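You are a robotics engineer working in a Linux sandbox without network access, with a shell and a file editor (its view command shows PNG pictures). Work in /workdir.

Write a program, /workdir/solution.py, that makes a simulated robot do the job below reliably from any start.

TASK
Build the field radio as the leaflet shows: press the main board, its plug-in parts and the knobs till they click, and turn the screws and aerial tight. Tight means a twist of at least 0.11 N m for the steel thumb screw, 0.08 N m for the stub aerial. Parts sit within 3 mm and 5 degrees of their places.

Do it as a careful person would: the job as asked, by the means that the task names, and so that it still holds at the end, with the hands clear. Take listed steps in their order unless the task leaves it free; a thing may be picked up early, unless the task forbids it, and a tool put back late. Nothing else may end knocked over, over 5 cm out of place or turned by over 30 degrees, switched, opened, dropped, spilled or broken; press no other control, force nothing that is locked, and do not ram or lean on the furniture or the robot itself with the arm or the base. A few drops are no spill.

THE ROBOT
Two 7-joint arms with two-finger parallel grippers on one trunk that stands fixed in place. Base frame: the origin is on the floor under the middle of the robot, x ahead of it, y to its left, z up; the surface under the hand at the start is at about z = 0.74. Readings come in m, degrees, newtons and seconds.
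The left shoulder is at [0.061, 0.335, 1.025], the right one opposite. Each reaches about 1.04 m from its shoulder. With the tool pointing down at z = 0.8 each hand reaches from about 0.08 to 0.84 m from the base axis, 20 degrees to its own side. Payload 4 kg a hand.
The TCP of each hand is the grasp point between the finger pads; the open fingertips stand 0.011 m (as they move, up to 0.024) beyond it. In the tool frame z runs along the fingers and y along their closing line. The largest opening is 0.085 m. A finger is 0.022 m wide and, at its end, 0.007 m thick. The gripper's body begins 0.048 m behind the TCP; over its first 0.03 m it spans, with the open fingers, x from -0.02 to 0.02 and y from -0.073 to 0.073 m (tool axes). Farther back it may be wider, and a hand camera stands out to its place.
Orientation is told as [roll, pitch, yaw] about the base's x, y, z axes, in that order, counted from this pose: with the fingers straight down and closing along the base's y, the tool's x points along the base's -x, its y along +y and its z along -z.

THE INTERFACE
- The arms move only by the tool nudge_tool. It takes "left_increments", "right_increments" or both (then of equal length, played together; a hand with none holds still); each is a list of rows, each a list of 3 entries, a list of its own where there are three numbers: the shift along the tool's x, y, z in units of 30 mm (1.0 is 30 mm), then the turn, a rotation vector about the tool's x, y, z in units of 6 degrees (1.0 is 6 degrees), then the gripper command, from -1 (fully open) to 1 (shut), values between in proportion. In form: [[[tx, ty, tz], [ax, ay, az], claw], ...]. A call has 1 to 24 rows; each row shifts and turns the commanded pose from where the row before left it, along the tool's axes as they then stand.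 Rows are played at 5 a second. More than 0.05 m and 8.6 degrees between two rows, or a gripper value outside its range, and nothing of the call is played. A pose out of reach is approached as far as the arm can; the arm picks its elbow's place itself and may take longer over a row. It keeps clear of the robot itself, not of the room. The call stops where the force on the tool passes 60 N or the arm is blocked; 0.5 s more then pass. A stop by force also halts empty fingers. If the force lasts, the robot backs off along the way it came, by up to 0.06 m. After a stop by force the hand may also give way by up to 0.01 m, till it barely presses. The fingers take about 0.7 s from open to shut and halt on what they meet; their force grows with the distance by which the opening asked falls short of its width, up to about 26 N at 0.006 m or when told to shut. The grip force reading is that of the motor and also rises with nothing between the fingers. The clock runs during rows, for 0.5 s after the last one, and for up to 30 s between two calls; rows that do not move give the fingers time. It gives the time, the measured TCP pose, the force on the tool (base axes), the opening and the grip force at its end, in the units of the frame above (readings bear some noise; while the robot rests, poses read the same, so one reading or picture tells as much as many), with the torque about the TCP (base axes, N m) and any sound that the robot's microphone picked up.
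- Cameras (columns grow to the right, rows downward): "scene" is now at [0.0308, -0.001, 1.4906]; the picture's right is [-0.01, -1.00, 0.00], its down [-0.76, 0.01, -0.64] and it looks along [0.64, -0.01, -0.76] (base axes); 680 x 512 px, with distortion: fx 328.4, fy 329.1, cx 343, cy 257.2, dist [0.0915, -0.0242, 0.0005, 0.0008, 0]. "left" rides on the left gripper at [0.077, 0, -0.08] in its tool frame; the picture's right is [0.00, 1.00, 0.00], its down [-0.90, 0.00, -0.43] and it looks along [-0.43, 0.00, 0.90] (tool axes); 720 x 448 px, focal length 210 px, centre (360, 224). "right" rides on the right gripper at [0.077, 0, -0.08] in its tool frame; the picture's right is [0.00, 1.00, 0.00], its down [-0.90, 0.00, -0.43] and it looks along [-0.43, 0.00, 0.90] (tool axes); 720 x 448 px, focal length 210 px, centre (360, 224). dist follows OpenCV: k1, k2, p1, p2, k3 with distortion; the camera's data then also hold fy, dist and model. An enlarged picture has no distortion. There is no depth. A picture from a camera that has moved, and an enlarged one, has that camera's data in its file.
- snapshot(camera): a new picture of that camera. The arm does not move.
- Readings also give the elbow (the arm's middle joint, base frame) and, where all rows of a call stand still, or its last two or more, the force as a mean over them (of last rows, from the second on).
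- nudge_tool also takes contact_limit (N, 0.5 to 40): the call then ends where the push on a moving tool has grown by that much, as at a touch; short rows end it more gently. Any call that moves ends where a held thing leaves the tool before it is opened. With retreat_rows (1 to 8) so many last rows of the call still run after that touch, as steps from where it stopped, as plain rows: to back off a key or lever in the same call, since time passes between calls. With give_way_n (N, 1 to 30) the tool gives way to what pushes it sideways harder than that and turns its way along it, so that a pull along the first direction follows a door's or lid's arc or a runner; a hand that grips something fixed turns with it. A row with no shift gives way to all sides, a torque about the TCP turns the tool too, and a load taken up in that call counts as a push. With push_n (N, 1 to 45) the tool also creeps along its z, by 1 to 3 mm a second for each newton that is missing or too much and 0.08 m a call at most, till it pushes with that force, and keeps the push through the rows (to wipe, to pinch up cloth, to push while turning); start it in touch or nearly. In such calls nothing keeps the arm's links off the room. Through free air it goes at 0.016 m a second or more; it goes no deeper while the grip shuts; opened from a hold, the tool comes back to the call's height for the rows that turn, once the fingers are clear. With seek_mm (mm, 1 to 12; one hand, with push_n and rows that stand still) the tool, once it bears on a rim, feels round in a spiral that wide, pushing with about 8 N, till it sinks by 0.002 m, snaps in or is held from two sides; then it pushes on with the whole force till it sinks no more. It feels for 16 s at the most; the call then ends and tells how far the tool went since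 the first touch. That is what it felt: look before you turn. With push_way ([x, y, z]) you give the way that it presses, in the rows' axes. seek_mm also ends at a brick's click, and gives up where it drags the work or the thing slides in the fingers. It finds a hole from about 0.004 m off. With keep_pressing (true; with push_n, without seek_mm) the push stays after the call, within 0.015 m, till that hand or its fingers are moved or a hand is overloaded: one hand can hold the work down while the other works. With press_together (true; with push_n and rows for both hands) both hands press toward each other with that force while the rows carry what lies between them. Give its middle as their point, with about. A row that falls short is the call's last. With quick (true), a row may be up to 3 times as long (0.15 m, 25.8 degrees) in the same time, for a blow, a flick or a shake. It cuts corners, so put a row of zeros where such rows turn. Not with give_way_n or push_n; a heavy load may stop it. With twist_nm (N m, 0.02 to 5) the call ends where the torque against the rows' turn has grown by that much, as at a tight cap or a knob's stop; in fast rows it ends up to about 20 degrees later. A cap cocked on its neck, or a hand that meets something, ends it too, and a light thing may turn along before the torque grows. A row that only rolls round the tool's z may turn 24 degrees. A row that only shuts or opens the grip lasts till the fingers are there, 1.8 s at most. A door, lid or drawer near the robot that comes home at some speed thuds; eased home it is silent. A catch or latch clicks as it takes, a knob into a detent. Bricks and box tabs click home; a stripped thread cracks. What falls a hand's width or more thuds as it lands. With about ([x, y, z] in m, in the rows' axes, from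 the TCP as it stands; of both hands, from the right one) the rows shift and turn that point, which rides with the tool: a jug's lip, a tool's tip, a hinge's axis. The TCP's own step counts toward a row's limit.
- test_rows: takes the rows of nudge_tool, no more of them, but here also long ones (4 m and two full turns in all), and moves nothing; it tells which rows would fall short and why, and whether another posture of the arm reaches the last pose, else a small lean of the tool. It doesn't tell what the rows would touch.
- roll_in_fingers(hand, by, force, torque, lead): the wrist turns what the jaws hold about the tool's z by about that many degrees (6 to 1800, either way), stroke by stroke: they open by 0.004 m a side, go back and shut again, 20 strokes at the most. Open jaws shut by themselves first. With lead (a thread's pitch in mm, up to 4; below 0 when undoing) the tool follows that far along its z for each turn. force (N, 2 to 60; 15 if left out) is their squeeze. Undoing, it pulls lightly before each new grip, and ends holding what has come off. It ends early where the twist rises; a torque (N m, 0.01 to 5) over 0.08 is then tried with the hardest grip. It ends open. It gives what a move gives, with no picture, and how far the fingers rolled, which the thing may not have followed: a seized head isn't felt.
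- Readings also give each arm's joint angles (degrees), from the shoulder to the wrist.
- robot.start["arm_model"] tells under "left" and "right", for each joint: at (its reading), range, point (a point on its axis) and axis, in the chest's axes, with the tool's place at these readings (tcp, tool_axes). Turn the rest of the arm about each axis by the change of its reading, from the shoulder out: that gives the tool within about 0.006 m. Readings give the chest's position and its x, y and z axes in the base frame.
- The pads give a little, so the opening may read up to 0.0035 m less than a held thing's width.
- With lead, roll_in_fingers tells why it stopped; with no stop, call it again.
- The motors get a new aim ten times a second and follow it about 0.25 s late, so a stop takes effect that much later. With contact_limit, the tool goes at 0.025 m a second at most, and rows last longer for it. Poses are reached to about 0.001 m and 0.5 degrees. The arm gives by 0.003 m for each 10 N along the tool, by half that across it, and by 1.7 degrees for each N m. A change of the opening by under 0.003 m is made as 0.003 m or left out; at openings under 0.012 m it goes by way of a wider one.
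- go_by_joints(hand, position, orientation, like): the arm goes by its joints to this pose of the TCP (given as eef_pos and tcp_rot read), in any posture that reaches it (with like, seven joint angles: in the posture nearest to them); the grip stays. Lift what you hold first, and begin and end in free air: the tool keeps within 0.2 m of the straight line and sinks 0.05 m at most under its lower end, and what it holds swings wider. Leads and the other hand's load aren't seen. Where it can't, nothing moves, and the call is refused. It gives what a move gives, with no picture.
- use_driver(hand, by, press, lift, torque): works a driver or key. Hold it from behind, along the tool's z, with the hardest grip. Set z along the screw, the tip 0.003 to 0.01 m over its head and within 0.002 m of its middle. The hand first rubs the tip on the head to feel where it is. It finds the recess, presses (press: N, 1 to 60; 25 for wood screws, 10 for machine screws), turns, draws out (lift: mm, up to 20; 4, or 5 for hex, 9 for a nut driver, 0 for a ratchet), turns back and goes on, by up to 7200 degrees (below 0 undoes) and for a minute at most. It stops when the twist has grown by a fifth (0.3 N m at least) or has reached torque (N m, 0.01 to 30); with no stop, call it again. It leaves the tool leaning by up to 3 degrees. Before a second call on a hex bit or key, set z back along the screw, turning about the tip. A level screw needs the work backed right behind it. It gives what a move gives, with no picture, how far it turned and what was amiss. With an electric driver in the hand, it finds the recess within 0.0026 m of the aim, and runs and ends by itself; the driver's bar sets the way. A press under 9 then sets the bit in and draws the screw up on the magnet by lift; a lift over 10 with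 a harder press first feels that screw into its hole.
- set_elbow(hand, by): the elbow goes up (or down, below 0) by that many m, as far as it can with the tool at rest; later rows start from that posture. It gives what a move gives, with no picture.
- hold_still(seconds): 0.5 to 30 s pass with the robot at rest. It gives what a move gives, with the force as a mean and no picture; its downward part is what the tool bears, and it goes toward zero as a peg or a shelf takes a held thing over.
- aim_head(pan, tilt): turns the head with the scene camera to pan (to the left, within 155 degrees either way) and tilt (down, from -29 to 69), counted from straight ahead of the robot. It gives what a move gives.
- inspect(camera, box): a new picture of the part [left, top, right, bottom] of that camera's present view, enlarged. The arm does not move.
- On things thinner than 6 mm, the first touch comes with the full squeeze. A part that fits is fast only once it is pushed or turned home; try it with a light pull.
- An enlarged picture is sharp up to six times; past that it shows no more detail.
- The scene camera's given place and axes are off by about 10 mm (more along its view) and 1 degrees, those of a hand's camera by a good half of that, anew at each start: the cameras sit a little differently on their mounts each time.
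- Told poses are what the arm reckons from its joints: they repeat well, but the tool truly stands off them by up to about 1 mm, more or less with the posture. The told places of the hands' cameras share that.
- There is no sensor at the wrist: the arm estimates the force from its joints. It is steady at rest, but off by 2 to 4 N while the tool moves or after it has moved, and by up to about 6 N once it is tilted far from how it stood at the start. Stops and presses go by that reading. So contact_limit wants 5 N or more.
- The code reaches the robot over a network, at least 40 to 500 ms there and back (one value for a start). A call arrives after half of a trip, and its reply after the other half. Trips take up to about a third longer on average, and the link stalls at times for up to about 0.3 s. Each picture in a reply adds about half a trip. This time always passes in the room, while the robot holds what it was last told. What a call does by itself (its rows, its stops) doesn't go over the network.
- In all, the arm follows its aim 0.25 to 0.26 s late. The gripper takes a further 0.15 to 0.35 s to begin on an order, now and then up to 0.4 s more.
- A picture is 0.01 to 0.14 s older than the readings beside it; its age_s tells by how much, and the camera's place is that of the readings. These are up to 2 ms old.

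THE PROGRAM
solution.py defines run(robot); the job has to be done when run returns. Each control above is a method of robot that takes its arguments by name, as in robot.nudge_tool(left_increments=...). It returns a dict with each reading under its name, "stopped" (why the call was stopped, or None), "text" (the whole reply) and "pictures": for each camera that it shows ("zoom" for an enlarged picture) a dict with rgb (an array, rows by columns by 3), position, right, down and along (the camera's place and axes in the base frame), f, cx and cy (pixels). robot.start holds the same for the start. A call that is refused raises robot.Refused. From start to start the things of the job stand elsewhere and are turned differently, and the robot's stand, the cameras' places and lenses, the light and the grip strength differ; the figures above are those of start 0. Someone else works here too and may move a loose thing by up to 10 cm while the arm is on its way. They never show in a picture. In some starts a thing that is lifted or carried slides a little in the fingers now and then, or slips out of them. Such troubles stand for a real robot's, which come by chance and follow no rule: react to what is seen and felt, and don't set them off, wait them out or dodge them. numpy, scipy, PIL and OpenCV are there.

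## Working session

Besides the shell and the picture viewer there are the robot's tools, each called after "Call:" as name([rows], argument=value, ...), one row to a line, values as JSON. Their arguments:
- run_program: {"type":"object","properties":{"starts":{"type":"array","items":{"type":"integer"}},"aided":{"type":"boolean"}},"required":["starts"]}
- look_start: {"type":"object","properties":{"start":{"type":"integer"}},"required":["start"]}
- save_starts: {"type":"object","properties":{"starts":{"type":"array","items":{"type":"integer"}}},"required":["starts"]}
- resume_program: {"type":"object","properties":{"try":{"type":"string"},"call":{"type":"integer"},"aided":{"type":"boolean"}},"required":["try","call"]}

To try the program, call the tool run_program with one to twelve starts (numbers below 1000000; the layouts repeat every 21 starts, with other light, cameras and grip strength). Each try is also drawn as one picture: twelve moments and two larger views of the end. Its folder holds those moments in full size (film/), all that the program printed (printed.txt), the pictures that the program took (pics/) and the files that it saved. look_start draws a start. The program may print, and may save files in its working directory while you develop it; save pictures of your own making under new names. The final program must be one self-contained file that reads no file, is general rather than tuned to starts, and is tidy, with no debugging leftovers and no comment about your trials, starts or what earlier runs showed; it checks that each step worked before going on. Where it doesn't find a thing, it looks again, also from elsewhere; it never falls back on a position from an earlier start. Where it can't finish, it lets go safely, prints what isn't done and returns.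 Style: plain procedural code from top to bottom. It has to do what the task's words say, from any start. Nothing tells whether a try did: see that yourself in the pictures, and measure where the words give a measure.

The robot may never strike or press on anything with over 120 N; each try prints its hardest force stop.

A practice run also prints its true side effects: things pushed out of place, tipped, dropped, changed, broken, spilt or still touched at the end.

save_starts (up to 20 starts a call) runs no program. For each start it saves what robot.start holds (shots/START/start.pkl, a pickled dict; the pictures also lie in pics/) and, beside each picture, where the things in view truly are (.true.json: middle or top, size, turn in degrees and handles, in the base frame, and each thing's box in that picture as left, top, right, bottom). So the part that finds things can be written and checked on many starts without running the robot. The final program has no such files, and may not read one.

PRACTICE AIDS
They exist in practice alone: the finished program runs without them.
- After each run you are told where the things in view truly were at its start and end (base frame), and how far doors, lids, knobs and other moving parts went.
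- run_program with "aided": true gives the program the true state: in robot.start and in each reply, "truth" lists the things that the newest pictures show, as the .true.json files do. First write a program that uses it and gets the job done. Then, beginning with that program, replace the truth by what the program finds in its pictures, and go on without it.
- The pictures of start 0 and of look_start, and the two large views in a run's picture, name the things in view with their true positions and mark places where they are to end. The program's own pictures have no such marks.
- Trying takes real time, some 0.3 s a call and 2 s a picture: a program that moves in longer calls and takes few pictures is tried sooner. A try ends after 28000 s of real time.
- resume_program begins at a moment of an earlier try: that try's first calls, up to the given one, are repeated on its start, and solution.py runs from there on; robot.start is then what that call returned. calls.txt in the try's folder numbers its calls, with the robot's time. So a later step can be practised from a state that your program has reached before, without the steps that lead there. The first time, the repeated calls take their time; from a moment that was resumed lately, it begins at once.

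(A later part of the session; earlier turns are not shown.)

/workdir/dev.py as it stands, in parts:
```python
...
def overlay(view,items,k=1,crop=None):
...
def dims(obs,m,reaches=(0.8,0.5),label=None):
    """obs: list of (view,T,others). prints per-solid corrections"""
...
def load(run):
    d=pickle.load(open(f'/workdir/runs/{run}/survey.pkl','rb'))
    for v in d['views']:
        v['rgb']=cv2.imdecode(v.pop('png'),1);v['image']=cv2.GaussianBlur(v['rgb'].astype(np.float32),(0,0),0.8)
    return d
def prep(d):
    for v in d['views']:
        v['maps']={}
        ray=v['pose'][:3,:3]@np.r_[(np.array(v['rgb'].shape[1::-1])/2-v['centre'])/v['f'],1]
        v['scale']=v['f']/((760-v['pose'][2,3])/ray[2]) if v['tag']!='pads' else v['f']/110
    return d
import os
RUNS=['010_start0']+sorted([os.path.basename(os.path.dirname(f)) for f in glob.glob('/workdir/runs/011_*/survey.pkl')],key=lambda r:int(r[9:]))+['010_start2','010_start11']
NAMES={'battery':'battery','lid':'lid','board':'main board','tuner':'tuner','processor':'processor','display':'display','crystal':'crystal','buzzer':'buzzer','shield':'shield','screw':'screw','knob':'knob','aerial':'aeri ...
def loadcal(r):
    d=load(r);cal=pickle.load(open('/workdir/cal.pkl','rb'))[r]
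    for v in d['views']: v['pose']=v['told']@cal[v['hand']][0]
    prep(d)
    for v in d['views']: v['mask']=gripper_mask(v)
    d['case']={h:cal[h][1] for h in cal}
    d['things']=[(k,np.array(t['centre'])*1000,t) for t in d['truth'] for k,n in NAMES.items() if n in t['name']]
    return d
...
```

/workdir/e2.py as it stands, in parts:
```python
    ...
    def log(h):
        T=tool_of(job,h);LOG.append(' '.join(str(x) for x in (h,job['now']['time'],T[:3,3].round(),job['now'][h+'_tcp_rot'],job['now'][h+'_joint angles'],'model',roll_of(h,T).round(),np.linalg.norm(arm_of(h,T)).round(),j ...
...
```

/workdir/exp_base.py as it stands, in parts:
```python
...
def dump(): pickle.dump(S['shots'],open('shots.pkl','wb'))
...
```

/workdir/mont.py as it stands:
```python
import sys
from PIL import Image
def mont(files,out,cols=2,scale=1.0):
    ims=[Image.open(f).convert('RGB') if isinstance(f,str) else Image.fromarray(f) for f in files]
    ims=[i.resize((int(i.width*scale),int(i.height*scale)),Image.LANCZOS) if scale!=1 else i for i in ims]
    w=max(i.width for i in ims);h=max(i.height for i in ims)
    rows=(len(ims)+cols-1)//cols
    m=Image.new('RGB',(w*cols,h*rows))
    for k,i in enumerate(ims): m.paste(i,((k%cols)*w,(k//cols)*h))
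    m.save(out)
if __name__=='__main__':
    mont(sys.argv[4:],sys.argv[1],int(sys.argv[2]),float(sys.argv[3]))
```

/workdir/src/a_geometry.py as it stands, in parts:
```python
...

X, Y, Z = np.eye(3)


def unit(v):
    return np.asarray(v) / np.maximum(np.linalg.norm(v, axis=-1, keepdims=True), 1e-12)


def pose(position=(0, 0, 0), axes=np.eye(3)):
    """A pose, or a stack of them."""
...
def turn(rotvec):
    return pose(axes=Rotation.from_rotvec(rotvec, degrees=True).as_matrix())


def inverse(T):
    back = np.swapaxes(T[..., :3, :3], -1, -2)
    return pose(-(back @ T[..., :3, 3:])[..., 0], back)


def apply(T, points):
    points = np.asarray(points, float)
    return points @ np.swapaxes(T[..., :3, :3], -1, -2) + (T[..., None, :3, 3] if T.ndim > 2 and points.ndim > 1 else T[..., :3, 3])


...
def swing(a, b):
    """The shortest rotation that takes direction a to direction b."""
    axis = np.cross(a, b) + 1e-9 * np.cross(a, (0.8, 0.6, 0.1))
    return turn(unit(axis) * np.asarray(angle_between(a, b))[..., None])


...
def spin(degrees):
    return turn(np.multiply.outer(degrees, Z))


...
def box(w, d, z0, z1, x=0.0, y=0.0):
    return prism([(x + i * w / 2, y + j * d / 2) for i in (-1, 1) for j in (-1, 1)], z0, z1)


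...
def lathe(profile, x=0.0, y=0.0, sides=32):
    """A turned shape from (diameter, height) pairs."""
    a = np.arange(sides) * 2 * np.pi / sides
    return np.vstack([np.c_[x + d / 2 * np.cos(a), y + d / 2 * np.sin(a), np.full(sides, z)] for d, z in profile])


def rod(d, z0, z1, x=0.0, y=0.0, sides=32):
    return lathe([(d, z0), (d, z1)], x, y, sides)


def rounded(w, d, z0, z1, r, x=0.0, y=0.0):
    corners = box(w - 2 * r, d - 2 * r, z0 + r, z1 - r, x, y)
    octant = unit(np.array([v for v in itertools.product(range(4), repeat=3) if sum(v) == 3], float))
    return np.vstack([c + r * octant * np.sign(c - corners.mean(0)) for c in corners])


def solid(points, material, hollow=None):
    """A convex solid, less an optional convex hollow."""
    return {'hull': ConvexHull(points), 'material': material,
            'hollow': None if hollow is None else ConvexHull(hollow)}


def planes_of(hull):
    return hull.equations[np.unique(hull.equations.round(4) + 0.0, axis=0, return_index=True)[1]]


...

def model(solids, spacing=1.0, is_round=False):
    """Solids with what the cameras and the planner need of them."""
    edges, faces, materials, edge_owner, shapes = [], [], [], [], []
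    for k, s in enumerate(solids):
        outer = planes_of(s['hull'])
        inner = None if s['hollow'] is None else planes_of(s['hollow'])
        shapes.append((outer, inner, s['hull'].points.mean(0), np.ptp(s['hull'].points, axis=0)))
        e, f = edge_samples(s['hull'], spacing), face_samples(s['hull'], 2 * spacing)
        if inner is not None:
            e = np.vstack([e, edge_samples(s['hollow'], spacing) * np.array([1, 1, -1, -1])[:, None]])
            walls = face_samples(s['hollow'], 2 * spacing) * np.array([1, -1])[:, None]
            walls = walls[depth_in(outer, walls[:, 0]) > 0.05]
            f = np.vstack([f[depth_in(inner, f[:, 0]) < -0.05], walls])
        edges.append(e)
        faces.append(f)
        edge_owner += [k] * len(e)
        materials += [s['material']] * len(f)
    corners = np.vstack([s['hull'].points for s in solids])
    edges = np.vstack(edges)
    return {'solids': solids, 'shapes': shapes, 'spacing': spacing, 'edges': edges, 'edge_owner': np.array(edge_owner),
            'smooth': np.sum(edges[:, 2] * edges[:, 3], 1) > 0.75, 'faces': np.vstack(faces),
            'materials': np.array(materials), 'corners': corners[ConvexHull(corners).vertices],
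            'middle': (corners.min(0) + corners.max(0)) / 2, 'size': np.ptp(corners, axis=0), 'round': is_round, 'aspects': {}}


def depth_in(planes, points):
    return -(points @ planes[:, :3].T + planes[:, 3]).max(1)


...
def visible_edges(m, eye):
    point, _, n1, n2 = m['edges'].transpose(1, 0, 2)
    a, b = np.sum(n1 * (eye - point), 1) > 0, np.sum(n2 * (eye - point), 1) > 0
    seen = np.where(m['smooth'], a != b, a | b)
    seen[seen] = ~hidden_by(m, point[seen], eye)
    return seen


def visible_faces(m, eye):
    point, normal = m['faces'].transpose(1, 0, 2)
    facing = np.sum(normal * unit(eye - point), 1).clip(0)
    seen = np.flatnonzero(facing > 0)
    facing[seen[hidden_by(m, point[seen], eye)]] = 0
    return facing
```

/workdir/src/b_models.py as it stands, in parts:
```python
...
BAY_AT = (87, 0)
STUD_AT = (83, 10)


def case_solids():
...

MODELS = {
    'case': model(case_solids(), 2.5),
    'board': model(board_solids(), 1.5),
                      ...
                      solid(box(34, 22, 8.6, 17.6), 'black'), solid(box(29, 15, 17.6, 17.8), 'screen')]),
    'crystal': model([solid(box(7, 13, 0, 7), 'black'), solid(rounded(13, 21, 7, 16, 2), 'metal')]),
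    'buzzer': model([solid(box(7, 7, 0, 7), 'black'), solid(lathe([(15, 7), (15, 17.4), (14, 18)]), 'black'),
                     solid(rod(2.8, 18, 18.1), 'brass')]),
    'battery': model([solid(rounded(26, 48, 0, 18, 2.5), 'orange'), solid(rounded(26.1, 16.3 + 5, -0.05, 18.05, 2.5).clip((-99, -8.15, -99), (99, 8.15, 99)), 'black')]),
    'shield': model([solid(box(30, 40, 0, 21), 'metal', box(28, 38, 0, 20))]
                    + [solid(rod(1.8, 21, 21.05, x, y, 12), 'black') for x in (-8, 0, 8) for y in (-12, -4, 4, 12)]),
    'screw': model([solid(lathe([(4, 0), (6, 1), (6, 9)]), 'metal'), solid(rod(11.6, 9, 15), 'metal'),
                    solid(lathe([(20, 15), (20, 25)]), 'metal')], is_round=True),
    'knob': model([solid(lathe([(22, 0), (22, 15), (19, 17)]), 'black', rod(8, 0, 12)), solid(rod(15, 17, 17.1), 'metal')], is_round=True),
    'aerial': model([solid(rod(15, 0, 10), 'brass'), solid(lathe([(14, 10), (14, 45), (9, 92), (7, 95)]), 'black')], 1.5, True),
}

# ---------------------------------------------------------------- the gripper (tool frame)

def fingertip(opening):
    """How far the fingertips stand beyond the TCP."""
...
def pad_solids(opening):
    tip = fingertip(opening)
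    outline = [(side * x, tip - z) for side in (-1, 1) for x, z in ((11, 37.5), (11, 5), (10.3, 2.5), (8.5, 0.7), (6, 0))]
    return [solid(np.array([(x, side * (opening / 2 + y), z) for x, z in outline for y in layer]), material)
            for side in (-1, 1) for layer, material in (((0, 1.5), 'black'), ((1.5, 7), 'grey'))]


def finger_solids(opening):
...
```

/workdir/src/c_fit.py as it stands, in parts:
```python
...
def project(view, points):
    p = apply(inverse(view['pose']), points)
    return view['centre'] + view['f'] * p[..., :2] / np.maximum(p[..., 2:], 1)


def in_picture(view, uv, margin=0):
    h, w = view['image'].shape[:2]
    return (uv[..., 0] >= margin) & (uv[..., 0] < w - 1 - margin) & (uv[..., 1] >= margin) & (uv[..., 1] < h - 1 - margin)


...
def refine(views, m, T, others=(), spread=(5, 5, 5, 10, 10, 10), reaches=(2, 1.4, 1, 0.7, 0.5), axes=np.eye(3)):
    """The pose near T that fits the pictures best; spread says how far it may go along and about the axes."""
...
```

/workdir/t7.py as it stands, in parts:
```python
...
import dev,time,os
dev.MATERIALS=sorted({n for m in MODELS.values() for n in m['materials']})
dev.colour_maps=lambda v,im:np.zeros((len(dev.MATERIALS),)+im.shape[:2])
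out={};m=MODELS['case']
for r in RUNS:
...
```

View /workdir/v/a.png

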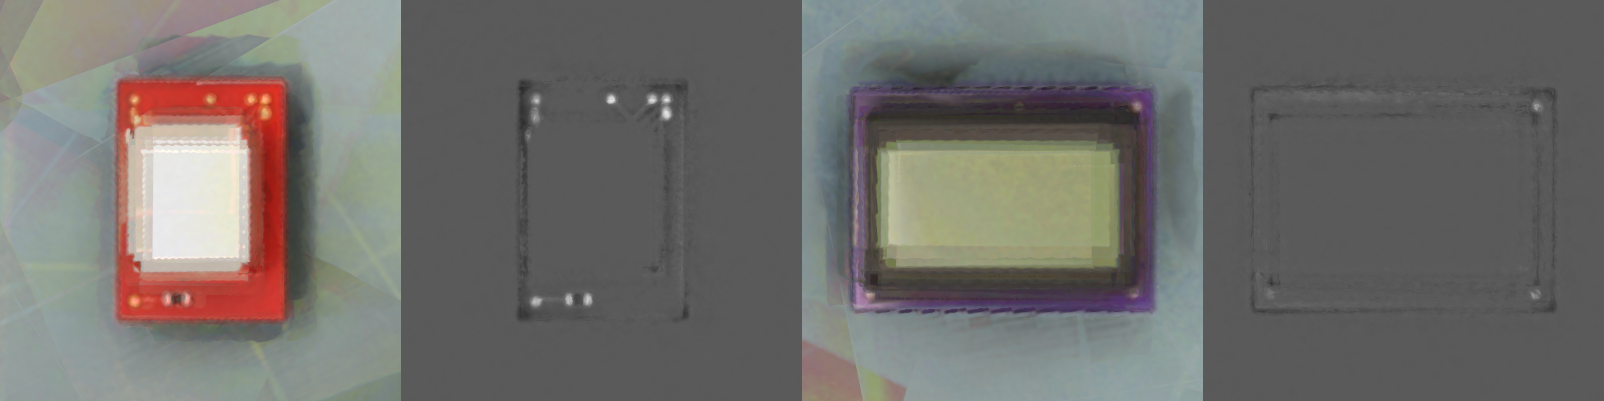

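```bash
cd /workdir && cat > t14.py <<'E'
from dev import *
def holder(w,d,x,y): return solid(box(w+10,d+10,0,10,x,y),'black',box(w+1.5,d+1.5,0,10,x,y))
sol=[holder(7,7,310,14),holder(7,13,250,14),holder(25,7,340,90),holder(18,8,255,90),holder(15,7,185,90),solid(box(201,21,0,12,275,-138),'black')]
sol+=[solid(rod(6.6,11.95,12,x,-138),'hole') for x in(185,245,305,365)]
sol+=[solid(box(850,337,-12,0,3,-21),'mat')]
m=model(sol,1.5);obs=[];ims=[]
for r in ['011_start5','011_start9','011_start12','011_start13','011_start3']:
    d=loadcal(r)
    for v in d['views']:
        if v['tag']=='survey':
            T=d['case'][v['hand']]
            if r=='011_start12': ims.append(overlay(v,[(m,T)]))
            obs.append(({a:b for a,b in v.items() if a not in('rgb','mask')},T,())) if (v['hand']=='right' or r in('011_start5','011_start9')) else 0
dims(obs,m,(2.5,))
mont([ims[i] for i in (0,1,2,13,14,15,16,17,20)],'v/a.png',3,0.75)
E
python t14.py
```

```text
 0 black  hull    n=  234 x= 309.98 (-0.02) y=  14.64 (+0.64) w=  17.28 (+0.28) d=  16.37 (-0.63) z0=   0.15 (+0.15) z1=  11.75 (+1.75) tap=   0.37 (+0.37)
 0 black  hollow  n=   35 x= 309.92 (-0.08) y=  14.64 (+0.64) w=   8.94?(+0.44) d=   8.90?(+0.40) z0=   0.10?(+0.10) z1=  10.68?(+0.68) tap=   0.03?(+0.03)
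 1 black  hull    n=  326 x= 250.09 (+0.09) y=  14.79 (+0.79) w=  17.51 (+0.51) d=  22.97 (-0.03) z0=   0.43 (+0.43) z1=  11.53 (+1.53) tap=   0.01 (+0.01)
 1 black  hollow  n=   88 x= 250.00 (-0.00) y=  14.91 (+0.91) w=   9.02?(+0.52) d=  14.98?(+0.48) z0=   0.15?(+0.15) z1=  11.41?(+1.41) tap=   0.17 (+0.17)
 2 black  hull    n=  333 x= 339.96 (-0.04) y=  90.14 (+0.14) w=  34.50 (-0.50) d=  17.47 (+0.47) z0=   0.55 (+0.55) z1=  11.29 (+1.29) tap=   0.24 (+0.24)
 2 black  hollow  n=   97 x= 340.13?(+0.13) y=  90.34 (+0.34) w=  26.44?(-0.06) d=   8.41?(-0.09) z0=   0.11 (+0.11) z1=  11.11 (+1.11) tap=  -0.04?(-0.04)
 3 black  hull    n=   92 x= 255.05 (+0.05) y=  90.26 (+0.26) w=  27.96 (-0.04) d=  18.31 (+0.31) z0=   0.84?(+0.84) z1=  10.35 (+0.35) tap=  -0.04 (-0.04)
 3 black  hollow  n=   53 x= 254.79 (-0.21) y=  89.97?(-0.03) w=  20.27?(+0.77) d=   9.48?(-0.02) z0=   1.11?(+1.11) z1=   9.28?(-0.72) tap=  -0.02 (-0.02)
 4 black  hull    n=  223 x= 184.96 (-0.04) y=  90.00 (+0.00) w=  24.84 (-0.16) d=  17.43 (+0.43) z0=   0.29 (+0.29) z1=  10.87 (+0.87) tap=   0.08 (+0.08)
 4 black  hollow  n=   72 x= 185.07 (+0.07) y=  90.12?(+0.12) w=  15.73 (-0.77) d=   8.57?(+0.07) z0=  -0.18 (-0.18) z1=  10.84 (+0.84) tap=   0.36?(+0.36)
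 5 black  hull    n=  520 x= 275.00 (-0.00) y=-138.02 (-0.02) w= 200.15 (-0.85) d=  20.30 (-0.70) z0=  -0.56 (-0.56) z1=  11.70 (-0.30) tap=   0.37 (+0.37)
 6 hole   hull    n=   50 x= 184.86 (-0.14) y=-138.10 (-0.10) w=   7.00 (+0.40) d=   7.06 (+0.46) z0=  12.48 (+0.53) z1=  12.32 (+0.32) tap=  -0.07?(-0.07)
 7 hole   hull    n=   40 x= 244.75 (-0.25) y=-138.07 (-0.07) w=   6.94 (+0.34) d=   6.80 (+0.20) z0=  12.28?(+0.33) z1=  12.38 (+0.38) tap=  -0.07?(-0.07)
 8 hole   hull    n=   61 x= 304.89 (-0.11) y=-137.79 (+0.21) w=   6.55 (-0.05) d=   6.94 (+0.34) z0=  11.69 (-0.26) z1=  11.72 (-0.28) tap=   1.34?(+1.34)
 9 hole   hull    n=   53 x= 364.89 (-0.11) y=-137.44 (+0.56) w=   6.52 (-0.08) d=   6.67 (+0.07) z0=  11.98?(+0.03) z1=  12.17 (+0.17) tap=   0.49?(+0.49)
10 mat    hull    n= 1444 x=   3.81 (+0.81) y= -20.48 (+0.52) w= 851.85 (+1.85) d= 338.85 (+1.85) z0= -12.00?(-0.00) z1=  -0.56 (-0.56) tap=  -0.17 (-0.17)
```

View /workdir/v/a.png

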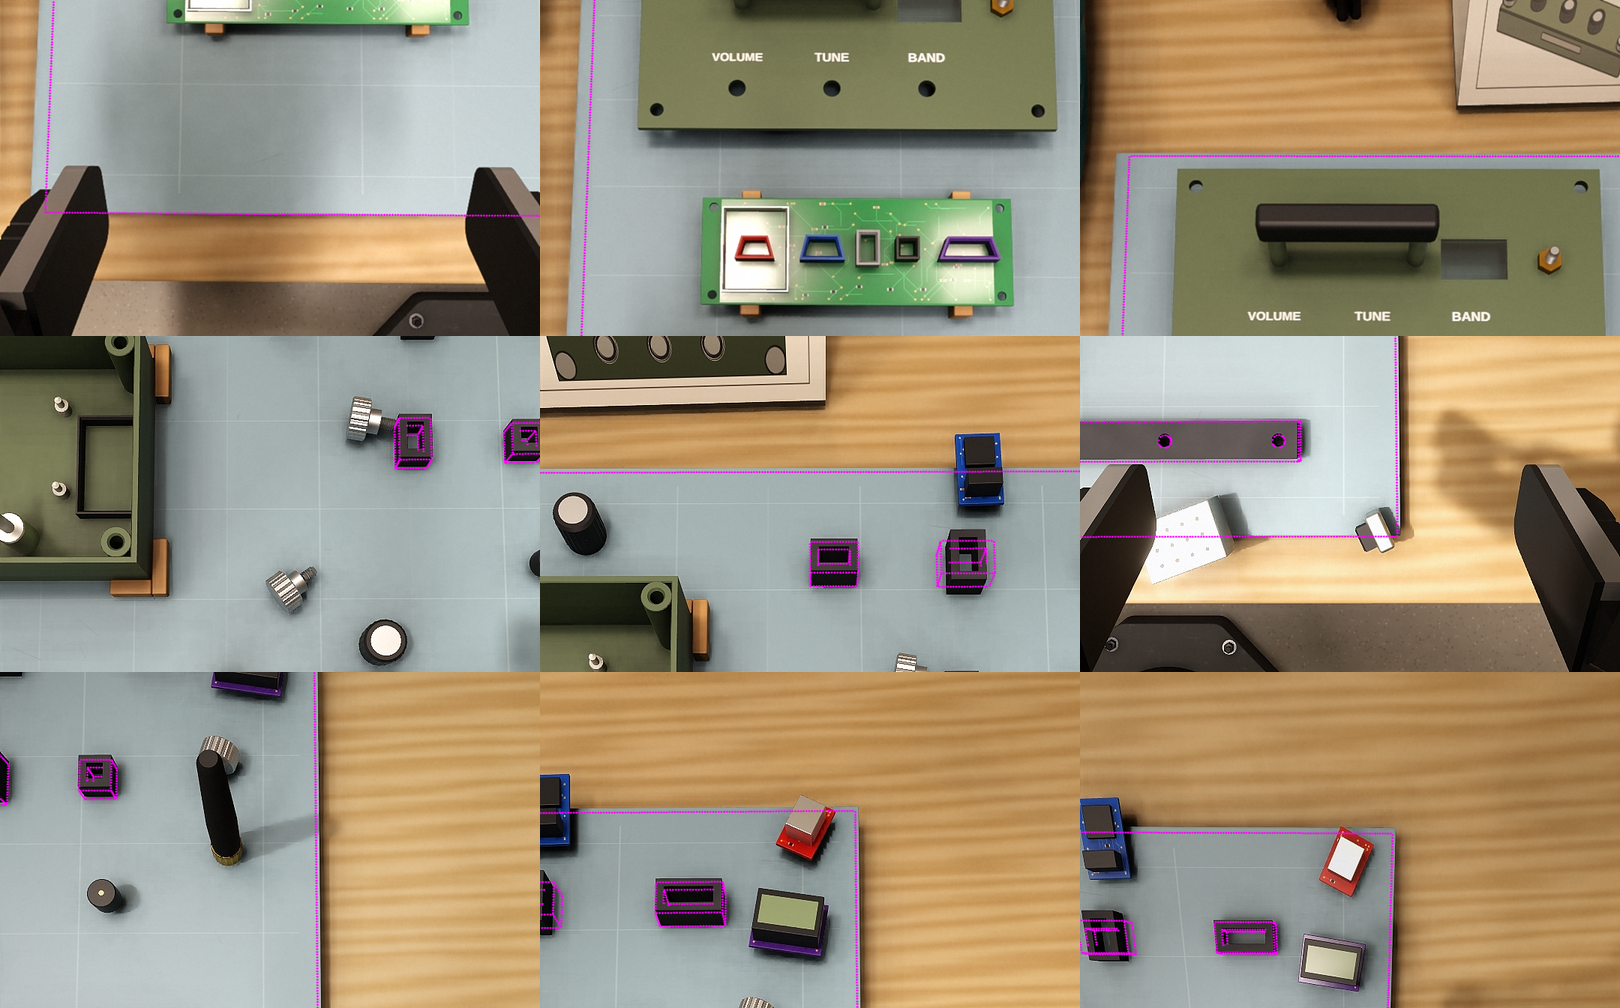

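```bash
cd /workdir && python - <<'E'
s=open('/workdir/src/b_models.py').read()
s=s.replace("""MODELS = {
""","""def holder(w, d):
    return model([solid(box(w + 10, d + 10, 0, 12), 'black', box(w + 2, d + 2, 0, 12))])


MODELS = {
    'mat': model([solid(box(860, 340, -12, 0), 'mat')], 6),
    'bar': model([solid(box(200, 20, 0, 12), 'black')] + [solid(rod(7, 11.95, 12, x), 'hole') for x in BAR_HOLES], 1.5),
    'tuner holder': holder(15, 7),
    'processor holder': holder(18, 8),
    'display holder': holder(25, 7),
    'crystal holder': holder(7, 13),
    'buzzer holder': holder(7, 7),
""").replace("STUD_AT = (83, 10)\n","STUD_AT = (83, 10)\nBAR_HOLES = (-90, -30, 30, 90)\n")
s=s.replace("solid(rod(15, 0, 10), 'brass'), solid(lathe([(14, 10), (14, 45), (9, 92), (7, 95)]), 'black')","solid(rod(15, 0, 11.5), 'brass'), solid(lathe([(14, 11.5), (14, 45), (9, 92), (7, 95)]), 'black')")
s=s.replace("lathe([(22, 0), (22, 15), (19, 17)])","lathe([(22.3, 0), (22.3, 15), (19, 17)])").replace("rod(15, 17, 17.1)","rod(15.2, 17, 17.1)")
open('/workdir/src/b_models.py','w').write(s)
E
cat > t15.py <<'E'
from dev import *
fits=pickle.load(open('fits.pkl','rb'))
def feats(v,cast):
    zoom=min(1,1/v['scale']);im=cv2.resize(v['rgb'],None,fx=zoom,fy=zoom,interpolation=cv2.INTER_AREA)
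    lg=np.log(im+12.)-cast
    lum=im.mean(2);ref=cv2.medianBlur(lum.astype(np.uint8),81)
    return np.dstack([lg[...,0]-lg[...,1],lg[...,2]-lg[...,1],np.log((lum+12)/(ref+12.))]),zoom
S={};rng=np.random.default_rng(0)
for r in fits:
    d=loadcal(r)
    for h in('left','right'):
        vs=[v for v in d['views'] if v['tag']=='survey' and v['hand']==h];C=d['case'][h]
        things=[(MODELS[k],T) for k,T,*_ in fits[r]]+[(MODELS['case'],C)]
        cen=np.array([c for k,c,t in d['things']])
        def free(p): return p[(np.linalg.norm(p[:,None,:2]-cen[:,:2],axis=2).min(1)>22)]
        q=np.c_[rng.uniform(-420,420,4000),rng.uniform(-180,140,4000),np.zeros(4000)]
        q=q[(q[:,0]>130)&(np.abs(q[:,1]+138)>20)&(np.abs(q[:,1]-90)>25)&(np.abs(q[:,1]-14)>20)|(q[:,1]<-110)&(q[:,0]<150)]
        w=np.c_[rng.uniform(-500,520,3000),rng.uniform(-225,200,3000),np.full(3000,-12)];w=w[(w[:,0]>440)|(w[:,1]<-200)|((w[:,1]>170)&(w[:,0]>200))]
        bg={'mat':free(apply(C,q)),'table':free(apply(C,w))}
        def samp(v,im,p,zoom=1):
            uv=project(v,p);ok=in_picture(v,uv,3);uv=uv[ok];uv=uv[~v['mask'][tuple(uv.round().astype(int).T[::-1])]]
            return im[tuple(((uv+.5)*zoom).astype(int).T[::-1])]
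        matc=np.median(np.log(np.vstack([samp(v,v['rgb'],bg['mat']) for v in vs])+12.),0);cast=matc-matc[1]
        S.setdefault('cast',[]).append(cast[None])
        for v in vs:
            F,zoom=feats(v,cast)
            for n,p in bg.items(): S.setdefault(n,[]).append(samp(v,F,p,zoom))
            for k,T,t,s,sp,vi in fits[r]+[('case',C,0,0,1,0)]:
                if sp<(0.6 if k!='screw' else .5) or (k!='case' and d['views'][vi[0]]['hand']!=h): continue
                m=MODELS[k]
                if not in_picture(v,project(v,T[:3,3])): continue
                f=visible_faces(m,apply(inverse(T),v['pose'][:3,3]));i=rng.random(len(f))<f
                for n in set(m['materials'][i]): S.setdefault(str(n)+('' if n not in('metal','black') else '/'+k),[]).append(samp(v,F,apply(T,m['faces'][i&(m['materials']==n),0]),zoom))
S={k:np.vstack(v) for k,v in S.items()};pickle.dump(S,open('colours.pkl','wb'))
for k,a in sorted(S.items()):
    q=np.percentile(a,[5,25,50,75,95],axis=0);print(f'{k:16s}{len(a):7d}',*[np.array2string(q[:,i],precision=2,floatmode='fixed',sign=' ') for i in range(3)])
E
python t15.py
```

```text
black/aerial        102 [ 0.05  0.08  0.12  0.14  0.18] [-0.09 -0.05 -0.03 -0.01  0.01] [-2.44 -2.27 -2.10 -1.87 -1.17]
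black/battery      1961 [ 0.04  0.15  0.16  0.18  0.50] [-0.30 -0.10 -0.08 -0.06 -0.03] [-1.62 -0.85 -0.74 -0.63 -0.39]
black/board         717 [-0.58 -0.18  0.04  0.12  0.17] [-0.58 -0.31 -0.16 -0.10 -0.05] [-2.10 -1.64 -1.10 -0.58 -0.24]
black/buzzer       1628 [-0.03  0.03  0.14  0.16  0.21] [-0.24 -0.08 -0.06 -0.02  0.02] [-1.86 -1.38 -0.95 -0.66 -0.31]
black/case          335 [ 0.01  0.05  0.09  0.13  0.16] [-0.34 -0.28 -0.19 -0.12 -0.07] [-1.69 -1.44 -0.96 -0.41 -0.10]
black/crystal       445 [-0.00  0.11  0.15  0.17  0.28] [-0.25 -0.09 -0.07 -0.05 -0.00] [-1.85 -1.30 -0.92 -0.73 -0.59]
black/display      2784 [ 0.03  0.11  0.15  0.17  0.34] [-0.29 -0.11 -0.06  0.06  0.43] [-1.81 -1.27 -0.89 -0.62 -0.09]
black/knob        10358 [-0.02  0.04  0.11  0.15  0.19] [-0.11 -0.07 -0.04 -0.01  0.03] [-1.93 -1.40 -0.76  0.21  0.44]
black/lid          1539 [ 0.05  0.14  0.16  0.18  0.20] [-0.20 -0.11 -0.09 -0.07 -0.05] [-1.39 -0.88 -0.55 -0.26 -0.06]
black/processor    3275 [-0.25  0.08  0.15  0.16  0.19] [-0.10 -0.07 -0.05  0.11  0.60] [-1.87 -1.24 -0.95 -0.72 -0.43]
black/shield         71 [ 0.08  0.11  0.14  0.17  0.21] [-0.21 -0.14 -0.09 -0.02 -0.00] [-0.64 -0.20 -0.00  0.20  0.56]
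black/tuner           9 [ 0.12  0.19  0.41  0.53  0.95] [-0.13 -0.04 -0.02 -0.00  0.03] [-2.39 -2.32 -2.22 -1.90 -0.89]
blue               4087 [-0.75 -0.49 -0.24 -0.05  0.09] [-0.04  0.24  0.48  0.67  0.81] [-1.59 -0.79 -0.52 -0.28  0.15]
brass               186 [ 0.10  0.16  0.22  0.34  0.47] [-1.14 -0.90 -0.52 -0.19 -0.05] [-0.88 -0.22 -0.08  0.28  0.59]
cast                 28 [-0.12 -0.10 -0.08 -0.05 -0.03] [ 0.00  0.00  0.00  0.00  0.00] [-0.05 -0.03 -0.01  0.00  0.04]
green             27071 [-0.76 -0.51 -0.27 -0.03  0.08] [-0.64 -0.52 -0.38 -0.20 -0.06] [-0.60 -0.27 -0.08  0.15  0.48]
grey                873 [-0.20  0.02  0.09  0.12  0.14] [-0.37 -0.18 -0.10 -0.07 -0.04] [-1.68 -0.74 -0.20  0.10  0.40]
hole                506 [-0.57 -0.24 -0.03  0.00  0.05] [-0.53 -0.30 -0.17 -0.03  0.00] [-1.70 -1.25 -0.76 -0.39 -0.05]
mat               46923 [-0.02 -0.01 -0.00  0.01  0.02] [-0.02 -0.01 -0.00  0.01  0.01] [-0.06  0.00  0.02  0.04  0.10]
metal/board        1524 [-0.40 -0.01  0.06  0.10  0.16] [-0.56 -0.25 -0.13 -0.07 -0.02] [-1.04 -0.40  0.08  0.40  0.67]
metal/case         1315 [ 0.01  0.06  0.11  0.14  0.16] [-0.42 -0.30 -0.14 -0.08 -0.02] [-0.76 -0.32  0.17  0.64  0.98]
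metal/crystal       890 [-0.04  0.07  0.11  0.15  0.27] [-0.30 -0.12 -0.07 -0.04  0.03] [-0.92 -0.39  0.04  0.30  0.82]
metal/knob         3533 [ 0.04  0.08  0.10  0.13  0.15] [-0.08 -0.05 -0.03  0.01  0.03] [-0.06  0.20  0.32  0.38  0.55]
metal/lid            65 [ 0.01  0.07  0.11  0.13  0.19] [-0.57 -0.45 -0.29 -0.06  0.00] [-0.10 -0.05  0.19  0.49  0.73]
metal/screw        8283 [-0.05  0.04  0.10  0.13  0.18] [-0.14 -0.07 -0.04 -0.02  0.01] [-0.97 -0.58 -0.32  0.04  0.40]
metal/shield      10435 [-0.03  0.05  0.12  0.16  0.24] [-0.26 -0.13 -0.07 -0.02  0.02] [-0.61 -0.21  0.06  0.31  0.60]
metal/tuner        2211 [ 0.05  0.09  0.15  0.25  1.19] [-0.17 -0.11 -0.07  0.01  0.03] [-0.79 -0.04  0.14  0.29  0.58]
olive             55502 [-0.01  0.02  0.04  0.06  0.09] [-0.39 -0.35 -0.32 -0.29 -0.21] [-1.05 -0.12 -0.01  0.02  0.13]
orange             6207 [ 0.14  0.18  0.67  0.80  0.93] [-0.98 -0.82 -0.63 -0.10 -0.05] [-1.31 -0.76 -0.26 -0.01  0.09]
purple             2651 [-0.27  0.14  0.32  0.49  0.74] [-0.24  0.16  0.42  0.66  1.04] [-1.76 -1.14 -0.67 -0.29  0.07]
red                3102 [ 0.12  0.52  0.88  1.29  1.87] [-0.43 -0.23 -0.15 -0.09 -0.02] [-1.62 -0.76 -0.45 -0.18  0.17]
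screen             2671 [ 0.01  0.02  0.03  0.06  0.08] [-0.40 -0.36 -0.32 -0.24 -0.12] [-0.32 -0.10 -0.03  0.06  0.27]
table             12581 [ 0.17  0.25  0.29  0.32  0.36] [-0.49 -0.44 -0.39 -0.34 -0.26] [-0.15 -0.04  0.02  0.07  0.27]
wood                771 [ 0.02  0.29  0.37  0.41  0.46] [-0.52 -0.44 -0.40 -0.31 -0.01] [-1.11 -0.44 -0.13 -0.03  0.08]
```

```bash
cd /workdir && python - <<'E'
s=open('/workdir/src/a_geometry.py').read()
s=s.replace("""        edges.append(e)
        faces.append(f)
""","""        for other in solids[k + 1:]:
            if other['hollow'] is None:
                f = f[depth_in(planes_of(other['hull']), f[:, 0] + 0.03 * f[:, 1]) < 0]
        edges.append(e)
        faces.append(f)
""")
s=s.replace("def model(solids, spacing=1.0, is_round=False):\n    \"\"\"Solids with what the cameras and the planner need of them.\"\"\"",
"def model(solids, spacing=1.0, fold=1):\n    \"\"\"Solids with what the cameras and the planner need of them; fold is how often the shape repeats about z.\"\"\"").replace("'round': is_round","'fold': fold")
s=s.replace("X, Y, Z = np.eye(3)\n","X, Y, Z = np.eye(3)\nROUND = 24\n")
open('/workdir/src/a_geometry.py','w').write(s)
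s=open('/workdir/src/b_models.py').read()
s=s.replace("is_round=True","fold=ROUND").replace("1.5, True)","1.5, ROUND)")
s=s.replace("box(w + 2, d + 2, 0, 12))])","box(w + 2, d + 2, 0, 12))], fold=2)").replace("for x in BAR_HOLES], 1.5)","for x in BAR_HOLES], 1.5, 2)")
s=s.replace("solid(rounded(13, 21, 7, 16, 2), 'metal')])","solid(rounded(13, 21, 7, 16, 2), 'metal')], fold=2)")
s=s.replace("solid(rod(2.8, 18, 18.1), 'brass')])","solid(rod(2.8, 18, 18.1), 'brass')], fold=4)")
s=s.replace("(99, 8.15, 99)), 'black')])","(99, 8.15, 99)), 'black')], fold=2)").replace("for y in (-12, -4, 4, 12)])","for y in (-12, -4, 4, 12)], fold=2)")
s=s.replace("""

# ---------------------------------------------------------------- the gripper""","""
# Gold spots printed on the two keyed modules that otherwise look the same from both ends.
MARKS = {'tuner': [(1.2, 12.7, 8.6), (6.3, 12.7, 8.6), (-8.1, 12.6, 8.6), (8.1, 10.8, 8.6), (-8.1, 10.6, 8.6)],
         'display': [(2, 11.8, 8.6), (16.4, -11.9, 8.6)]}


# ---------------------------------------------------------------- the gripper""")
open('/workdir/src/b_models.py','w').write(s)
E
cat > src/d_search.py <<'E'


# ---------------------------------------------------------------- colours

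# Log red and log blue over green, counted from the mat's; the least share of that tint that glare leaves;
# its spread; and the range of log brightness against the surroundings.
NEUTRAL = np.array([0.12, -0.06], np.float32)
COLOURS = {'mat': (0, 0, 1, 0.025, -0.9, 0.4), 'wood': (0.28, -0.37, 0.6, 0.045, -0.8, 0.5),
           'black': (0.12, -0.06, 1, 0.08, -3, -0.6), 'hole': (0.05, -0.1, 1, 0.15, -3, -0.5),
           'metal': (0.12, -0.06, 1, 0.05, -0.6, 1.5), 'grey': (0.12, -0.06, 1, 0.06, -1, 0.5),
           'olive': (0.04, -0.3, 0.7, 0.04, -1.2, 0.3), 'screen': (0.03, -0.3, 0.3, 0.04, -0.3, 0.6),
           'green': (-0.45, -0.48, 0.3, 0.08, -0.8, 0.6), 'blue': (-0.45, 0.6, 0.3, 0.11, -1.5, 0.3),
           'purple': (0.42, 0.6, 0.3, 0.1, -1.6, 0.3), 'red': (1.3, -0.28, 0.2, 0.1, -1.4, 0.4),
           'orange': (0.75, -0.75, 0.6, 0.09, -1, 0.5), 'brass': (0.35, -0.85, 0.5, 0.1, -0.8, 0.7)}
MATERIALS = list(COLOURS)


def tints(rgb):
    level = np.log(rgb + np.float32(12))
    return level[..., ::2] - level[..., 1:2]


def mat_tint(rgb):
    """The tint that this camera gives the pale blue mat."""
    found, usual = tints(rgb[::2, ::2][rgb[::2, ::2].min(2) > 50]), np.array([-0.08, -0.01], np.float32)
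    for width in (0.09, 0.06, 0.04, 0.03):
        near = np.linalg.norm(found - usual, axis=1) < width
        usual = np.median(found[near], axis=0) if near.any() else usual
    return usual


def surroundings(rgb, scale):
    """The brightness round each pixel."""
    small = cv2.resize(rgb.mean(2).astype(np.uint8), None, fx=0.3 / scale, fy=0.3 / scale, interpolation=cv2.INTER_AREA)
    return cv2.resize(cv2.medianBlur(cv2.copyMakeBorder(small, *[13] * 4, cv2.BORDER_REFLECT), 27)[13:-13, 13:-13], rgb.shape[1::-1])


def colour_maps(rgb, around, cast, materials):
    """For each material, how much each pixel speaks for it rather than for the bare bench."""
    tint, brightness = tints(rgb) - cast - NEUTRAL, np.log((rgb.mean(2) + 12) / (around + 12))

    def likeness(name):
        red, blue, least, spread, darkest, brightest = COLOURS[name]
        pure = np.float32((red, blue)) - NEUTRAL
        share = np.clip(tint @ pure / (pure @ pure + 1e-9), least, 1.4)
        off = np.square(tint - share[..., None] * pure).sum(2) / spread ** 2
        return np.exp(-0.5 * (off + np.square((brightness - brightness.clip(darkest, brightest)) / 0.2)))

    bench = {name: 3 * likeness(name) for name in ('mat', 'wood')}
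    maps = []
    for name in materials:
        other = sum(likely for ground, likely in bench.items() if ground != name)
        mirrored = 0.6 if name == 'metal' else 0.2
        maps.append(np.log((likeness(name) + mirrored * other) / (other + 0.2) + 1e-6).clip(-1.5, 1.5))
    return maps


# ---------------------------------------------------------------- searching pictures for models

def sphere(count):
    z = 1 - (2 * np.arange(count) + 1) / count
    a = np.arange(count) * np.pi * (3 - np.sqrt(5))
    return np.c_[np.sqrt(1 - z ** 2) * np.cos(a), np.sqrt(1 - z ** 2) * np.sin(a), z]


SIGHTS = sphere(300)
BINS = 8


def grid(*axes):
    return np.stack(np.meshgrid(*axes, indexing='ij'), -1).reshape(-1, len(axes)).astype(float)


def span(half, step):
    return step * np.arange(-round(half / step), round(half / step) + 1)


def spread_over(weights, count):
    return np.searchsorted(np.cumsum(weights), (np.arange(count) + 0.5) / count * np.sum(weights))


def aspect(m, sight):
    """A sample of the edges and faces that a model shows from one side, with the length and area that each stands for."""
    if sight not in m['aspects']:
        eye = m['middle'] + 270 * SIGHTS[sight]
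        lengths = visible_edges(m, eye) * m['spacing'] * np.linalg.norm(np.cross(m['edges'][:, 1], SIGHTS[sight]), axis=1)
        areas = visible_faces(m, eye) * (2 * m['spacing']) ** 2
        count = int(np.clip(2 * m['size'].max(), 48, 300))
        i, j = spread_over(lengths, count), spread_over(areas, 40)
        m['aspects'][sight] = (m['edges'][i, :2], lengths.sum() / count, m['faces'][j, 0],
                               np.unique(m['materials'], return_inverse=True)[1][j], areas.sum() / 40)
    return m['aspects'][sight]


def blank(view, solids, T, margin=0.0):
    """Marks the pixels that these solids cover as telling nothing."""
    for s in solids:
        outline = cv2.convexHull(project(view, apply(T, s['hull'].points)).clip(-9999, 9999).round().astype(np.int32))
        cv2.fillConvexPoly(view['mask'], outline, 1)
        cv2.polylines(view['mask'], [outline], True, 1, int(2 * margin) + 1)


def scale_at(view, point):
    """Pixels per mm."""
    return view['f'] / max(apply(inverse(view['pose']), point)[2], 30)


def edge_maps(image, width):
    """How clear an edge runs within width pixels, for each of some directions; clutter counts for less."""
    gx, gy = (cv2.Sobel(cv2.GaussianBlur(image, (0, 0), 0.6), -1, *d, scale=1 / 8) for d in ((1, 0), (0, 1)))
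    xx, xy, yy = (np.einsum('ijk,ijk->ij', a, b) for a, b in ((gx, gx), (gx, gy), (gy, gy)))
    a = np.arange(BINS, dtype=np.float32)[:, None, None] * np.float32(np.pi / BINS)
    across = np.sqrt((yy * np.cos(a) ** 2 - xy * np.sin(2 * a) + xx * np.sin(a) ** 2).clip(0))
    contrast = np.square((across - np.roll(across, BINS // 2, 0)).clip(0) / (image.mean(2) + 30))
    disc = cv2.getStructuringElement(cv2.MORPH_ELLIPSE, (width, width))
    maps = [cv2.dilate(c / (c + 0.05 ** 2), disc) for c in contrast]
    return [e - 0.2 - 0.5 * cv2.blur(e, (3 * width + 8,) * 2) for e in maps]


def window(view, corner, size, zoom):
    """Part of a picture, made smaller: its colours, the brightness round them, and which pixels tell something."""
    layers = np.dstack([view['rgb'], view['around']])
    (left, top), (w, h) = corner, np.round(size / zoom).astype(int)
    place = np.float32([[1, 0, -left], [0, 1, -top]])
    part = cv2.resize(cv2.warpAffine(layers, place, (w, h), flags=cv2.INTER_NEAREST, borderMode=cv2.BORDER_REPLICATE),
                      tuple(size), interpolation=cv2.INTER_AREA).astype(np.float32)
    mask = cv2.warpAffine(view['mask'], place, (w, h), flags=cv2.INTER_NEAREST, borderValue=1)
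    return np.ascontiguousarray(part[..., :3]), part[..., 3], cv2.resize(mask, tuple(size)) == 0


def scores(views, m, poses, offsets=np.zeros((1, 3)), slack=0.5):
    """How well each of the poses, moved by each of the offsets, accounts for the pictures, within some slack (mm)."""
    total = np.zeros((len(poses), len(offsets)), np.float32)
    middle = apply(poses, m['middle']).mean(0)
    for view in views:
        zoom = min(1.0, max(1.0, 1 / slack) / scale_at(view, middle))
        sights, which = np.unique((unit(apply(inverse(poses), view['pose'][:3, 3]) - m['middle']) @ SIGHTS.T).argmax(1), return_inverse=True)
        edges, length, faces, materials, area = (np.array(a)[which] for a in zip(*(aspect(m, sight) for sight in sights)))
        starts = project(view, apply(poses, edges[:, :, 0]))
        along = project(view, apply(poses, edges[:, :, 0] + edges[:, :, 1])) - starts
        layers = np.c_[np.round(np.arctan2(along[..., 1], along[..., 0]) / np.pi * BINS).astype(int) % BINS, BINS + materials]
        weights = np.c_[np.outer(length, np.ones(edges.shape[1])), np.outer(area / 12, np.ones(faces.shape[1]))].astype(np.float32)
        moves = np.round((project(view, middle + offsets) - project(view, middle)) * zoom).astype(int)
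        margin = (np.abs(moves).max() + 8) / zoom
        uv = np.concatenate([starts, project(view, apply(poses, faces))], 1).clip(-margin, np.add(view['mask'].shape[::-1], margin))
        corner = np.floor(uv.min((0, 1)) - margin)
        w, h = size = np.ceil((uv.max((0, 1)) + margin - corner) * zoom).astype(int)
        rgb, around, telling = window(view, corner, size, zoom)
        width = 2 * round(slack * zoom * scale_at(view, middle)) + 1
        maps = (np.array(edge_maps(rgb, width) + colour_maps(rgb, around, view['cast'], np.unique(m['materials'])), np.float32) * telling).ravel()
        u, v = np.moveaxis(((uv - corner + 0.5) * zoom).astype(int), -1, 0)
        cells = (layers * h + v) * w + u
        steps, which = np.unique(moves @ (1, w), return_inverse=True)
        total += np.stack([np.einsum('ij,ij->i', maps.take(cells + step), weights) for step in steps], 1)[:, which]
    return total / len(views)


def apart(m, A, poses):
    """How far a model's corners lie apart at two poses, on average, after allowing for its symmetry."""
    points = m['corners'][::1 + len(m['corners']) // 12]
    twins = apply(A @ spin(np.arange(m['fold']) * 360 / m['fold']), points)
    return np.linalg.norm(apply(poses, points)[..., None, :, :] - twins, axis=-1).mean(-1).min(-1)


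def best_of(views, m, poses, offsets, slack, count, distinct):
    """The best few poses of a search, no two of them alike."""
    table = scores(views, m, poses, offsets, slack)
    i, j = np.unravel_index(np.argsort(-table, axis=None)[:60 * count], table.shape)
    found, kept = pose(offsets[j]) @ poses[i], []
    while len(found) and len(kept) < count:
        kept.append(found[0])
        found = found[apart(m, found[0], found) > distinct]
    return np.array(kept)


def polish(views, m, poses, spread, others=()):
    """Fits the model from each of the poses; gives the best fit and its score."""
    fits = np.array([refine(views, m, T, others, spread, (1.6, 1, 0.6)) for T in poses])
    merit = scores(views, m, fits)[:, 0]
    return fits[merit.argmax()], merit.max()


def attitudes(m, upright=False):
    """Every way the model may lie, evenly spaced, with its middle over the origin and its lowest point on z = 0."""
    ups = grid(*[range(-2, 3)] * 3)
    ups = unit(ups[(np.abs(ups).max(1) == 2) & (np.degrees(np.arctan2(ups[:, 1], ups[:, 0])) % 360 < 360 / m['fold'])])
    if m['fold'] == ROUND:
        ups = apply(turn(np.outer(np.arange(0, 181, 15), Y)), Z)
    yaws = np.arange(0, 360, 15 if m['size'][0] < 100 else 3)
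    poses = (spin(yaws)[:, None] @ swing(Z[None] if upright else ups, Z) @ pose(-m['middle'])).reshape(-1, 4, 4)
    return pose(-np.outer(apply(poses, m['corners'])[..., 2].min(1), Z)) @ poses


def views_of(views, point, count=2):
    """The views that show the surroundings of a point best, all from one hand."""
    def worth(view):
        uv = project(view, point + grid(span(16, 8), span(16, 8), [0]))
        shown = uv[in_picture(view, uv)].round().astype(int)
        return np.sum(view['mask'][shown[:, 1], shown[:, 0]] == 0) * scale_at(view, point) ** 0.1

    ranked = [view for view in sorted(views, key=worth, reverse=True) if worth(view) > 8]
    return [view for view in ranked if view['hand'] == ranked[0]['hand']][:count]


def plan_view(views, materials, corner, size, height, cell=2.0):
    """From above: how much each place at this height looks like one of the materials, and whether it was seen."""
    total, seen = np.zeros((2, *size), np.float32)
    ground = np.array([(0, 0), (0, 100), (100, 0), (100, 100)], np.float32)
    for view in views:
        if 'colours' not in view:
            zoom = min(1.0, 0.8 / view['scale'])
            rgb, around, _ = window(view, (0, 0), np.round(np.multiply(view['mask'].shape[::-1], zoom)).astype(int), zoom)
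            view['colours'] = dict(zip(MATERIALS, np.float16(colour_maps(rgb, around, view['cast'], MATERIALS))))
        likely = cv2.resize(np.float32(np.max([view['colours'][name] for name in materials], 0)), view['mask'].shape[::-1])
        near = view['pose'][:3, 3] + view['pose'][:3, 2] * 100
        spots = ground + np.float32((near[:2] - corner) / cell - 50)
        uv = project(view, np.c_[corner + cell * spots, np.full(4, height)])
        to_plan = cv2.getPerspectiveTransform(np.float32(uv), spots[:, ::-1].copy())
        telling = np.float32(view['mask'] == 0)
        total += cv2.warpPerspective(likely * telling, to_plan, size[::-1])
        seen += cv2.warpPerspective(telling, to_plan, size[::-1])
    return total / np.maximum(seen, 1), seen > 0.5


def peaks(plan, width, count, least=0.1):
    """The cells where a plan, evened out over some width, is highest."""
    even = cv2.GaussianBlur(plan.clip(0), (0, 0), width / 3)
    top = np.argwhere((even == cv2.dilate(even, np.ones((int(width) | 1,) * 2, np.uint8))) & (even > least))
    return top[np.argsort(-even[tuple(top.T)])[:count]]
E
python - <<'E'
s=open('/workdir/dev.py').read()
a=s.index("def prep(d):");b=s.index("import os\n")
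s=s[:a]+'''def prep(d):
    cast={h:mat_tint(np.vstack([v['rgb'] for v in d['views'] if v['hand']==h and v['tag']=='start'])) for h in('left','right')}
    for v in d['views']:
        ray=v['pose'][:3,:3]@np.r_[(np.array(v['rgb'].shape[1::-1])/2-v['centre'])/v['f'],1]
        v['scale']=v['f']/((760-v['pose'][2,3])/ray[2]) if v['tag']!='pads' else v['f']/110
        v['cast']=cast[v['hand']];v['around']=surroundings(v['rgb'],v['scale']);remask(v)
    return d
def remask(v):
    v['mask']=np.zeros(v['rgb'].shape[:2],np.uint8);blank(v,pad_solids(v['opening'])+finger_solids(v['opening']),v['tool'],v['f']/50)
'''+s[b:]
s=s.replace("    for v in d['views']: v['mask']=gripper_mask(v)\n","")
open('/workdir/dev.py','w').write(s)
s=open('/workdir/t7.py').read()
s=s.replace("dev.MATERIALS=sorted({n for m in MODELS.values() for n in m['materials']})\ndev.colour_maps=lambda v,im:np.zeros((len(dev.MATERIALS),)+im.shape[:2])\n","")
open('/workdir/t7.py','w').write(s)
E
cat > t16.py <<'E'
from dev import *
ims=[]
for r in ('011_start4','011_start8'):
    d=loadcal(r);sv=[v for v in d['views'] if v['tag']=='survey']
    print([ (v['cast'],mat_tint(np.vstack([w['rgb'] for w in sv if w['hand']==v['hand']]))) for v in d['views'][:2]])
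    corner=np.array([440,d['C'][1]-560]);size=(260,530)
    P={k:plan_view(sv,k.split('+'),corner,size,760)[0] for k in ('metal','black','red+blue+purple+orange+green','mat','wood','olive')}
    for ks in (('metal','black','red+blue+purple+orange+green'),('wood','olive','mat')):
        ims.append((np.dstack([P[k] for k in ks]).clip(0,1.5)*170).astype(np.uint8)[::-1,::-1])
mont(ims,'v/a.png',2,1.5)
E
python t16.py;  python t7.py | sed 's/np.float64//g' | awk '{print $1,$2,$(NF-3),$(NF-2),$(NF-1),$NF}' | paste - - 
```

```text
[(array([-0.08, -0.03], dtype=float32), array([-0.07, -0.04], dtype=float32)), (array([-0.11,  0.01], dtype=float32), array([-0.1 ,  0.01], dtype=float32))]
[(array([-0.09, -0.01], dtype=float32), array([-0.09, -0.02], dtype=float32)), (array([-0.1,  0. ], dtype=float32), array([-0.1 , -0.01], dtype=float32))]
010_start0 left [(0.63), (0.3)] 0.71 1.4	010_start0 right [(0.64), (0.58)] 0.55 1.3
011_start1 left [(0.73), (0.68)] 0.74 1.3	011_start1 right [(0.67), (0.81)] 0.72 1.3
011_start3 left [(0.79), (0.68)] 0.76 1.3	011_start3 right [(0.75), (0.49)] 0.75 1.3
011_start4 left [(0.34), (0.44)] 0.34 1.3	011_start4 right [(0.67), (0.39)] 0.62 1.2
011_start5 left [(0.85), (0.34)] 0.33 1.2	011_start5 right [(0.8), (0.79)] 0.77 1.2
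011_start6 left [(0.3), (0.48)] 0.5 1.2	011_start6 right [(0.43), (0.62)] 0.42 1.3
011_start7 left [(0.75), (0.78)] 0.77 1.1	011_start7 right [(0.69), (0.75)] 0.65 1.1
011_start8 left [(0.57), (0.4)] 0.5 1.2	011_start8 right [(0.74), (0.74)] 0.62 1.2
011_start9 left [(0.43), (0.34)] 0.39 1.2	011_start9 right [(0.76), (0.52)] 0.7 1.2
011_start10 left [(0.71), (0.76)] 0.73 1.3	011_start10 right [(0.68), (0.51)] 0.76 1.2
011_start12 left [(0.37), (0.73)] 0.61 1.2	011_start12 right [(0.68), (0.52)] 0.79 1.2
011_start13 left [(0.81), (0.79)] 0.78 1.2	011_start13 right [(0.66), (0.79)] 0.77 1.2
011_start14 left [(0.84), (0.79)] 0.8 1.3	011_start14 right [(0.75), (0.42)] 0.5 1.2
010_start2 left [(0.32), (0.67)] 0.58 1.3	010_start2 right [(0.45), (0.52)] 0.69 1.1
010_start11 left [(0.37), (0.64)] 0.56 1.2	010_start11 right [(0.74), (0.51)] 0.6 1.0
```

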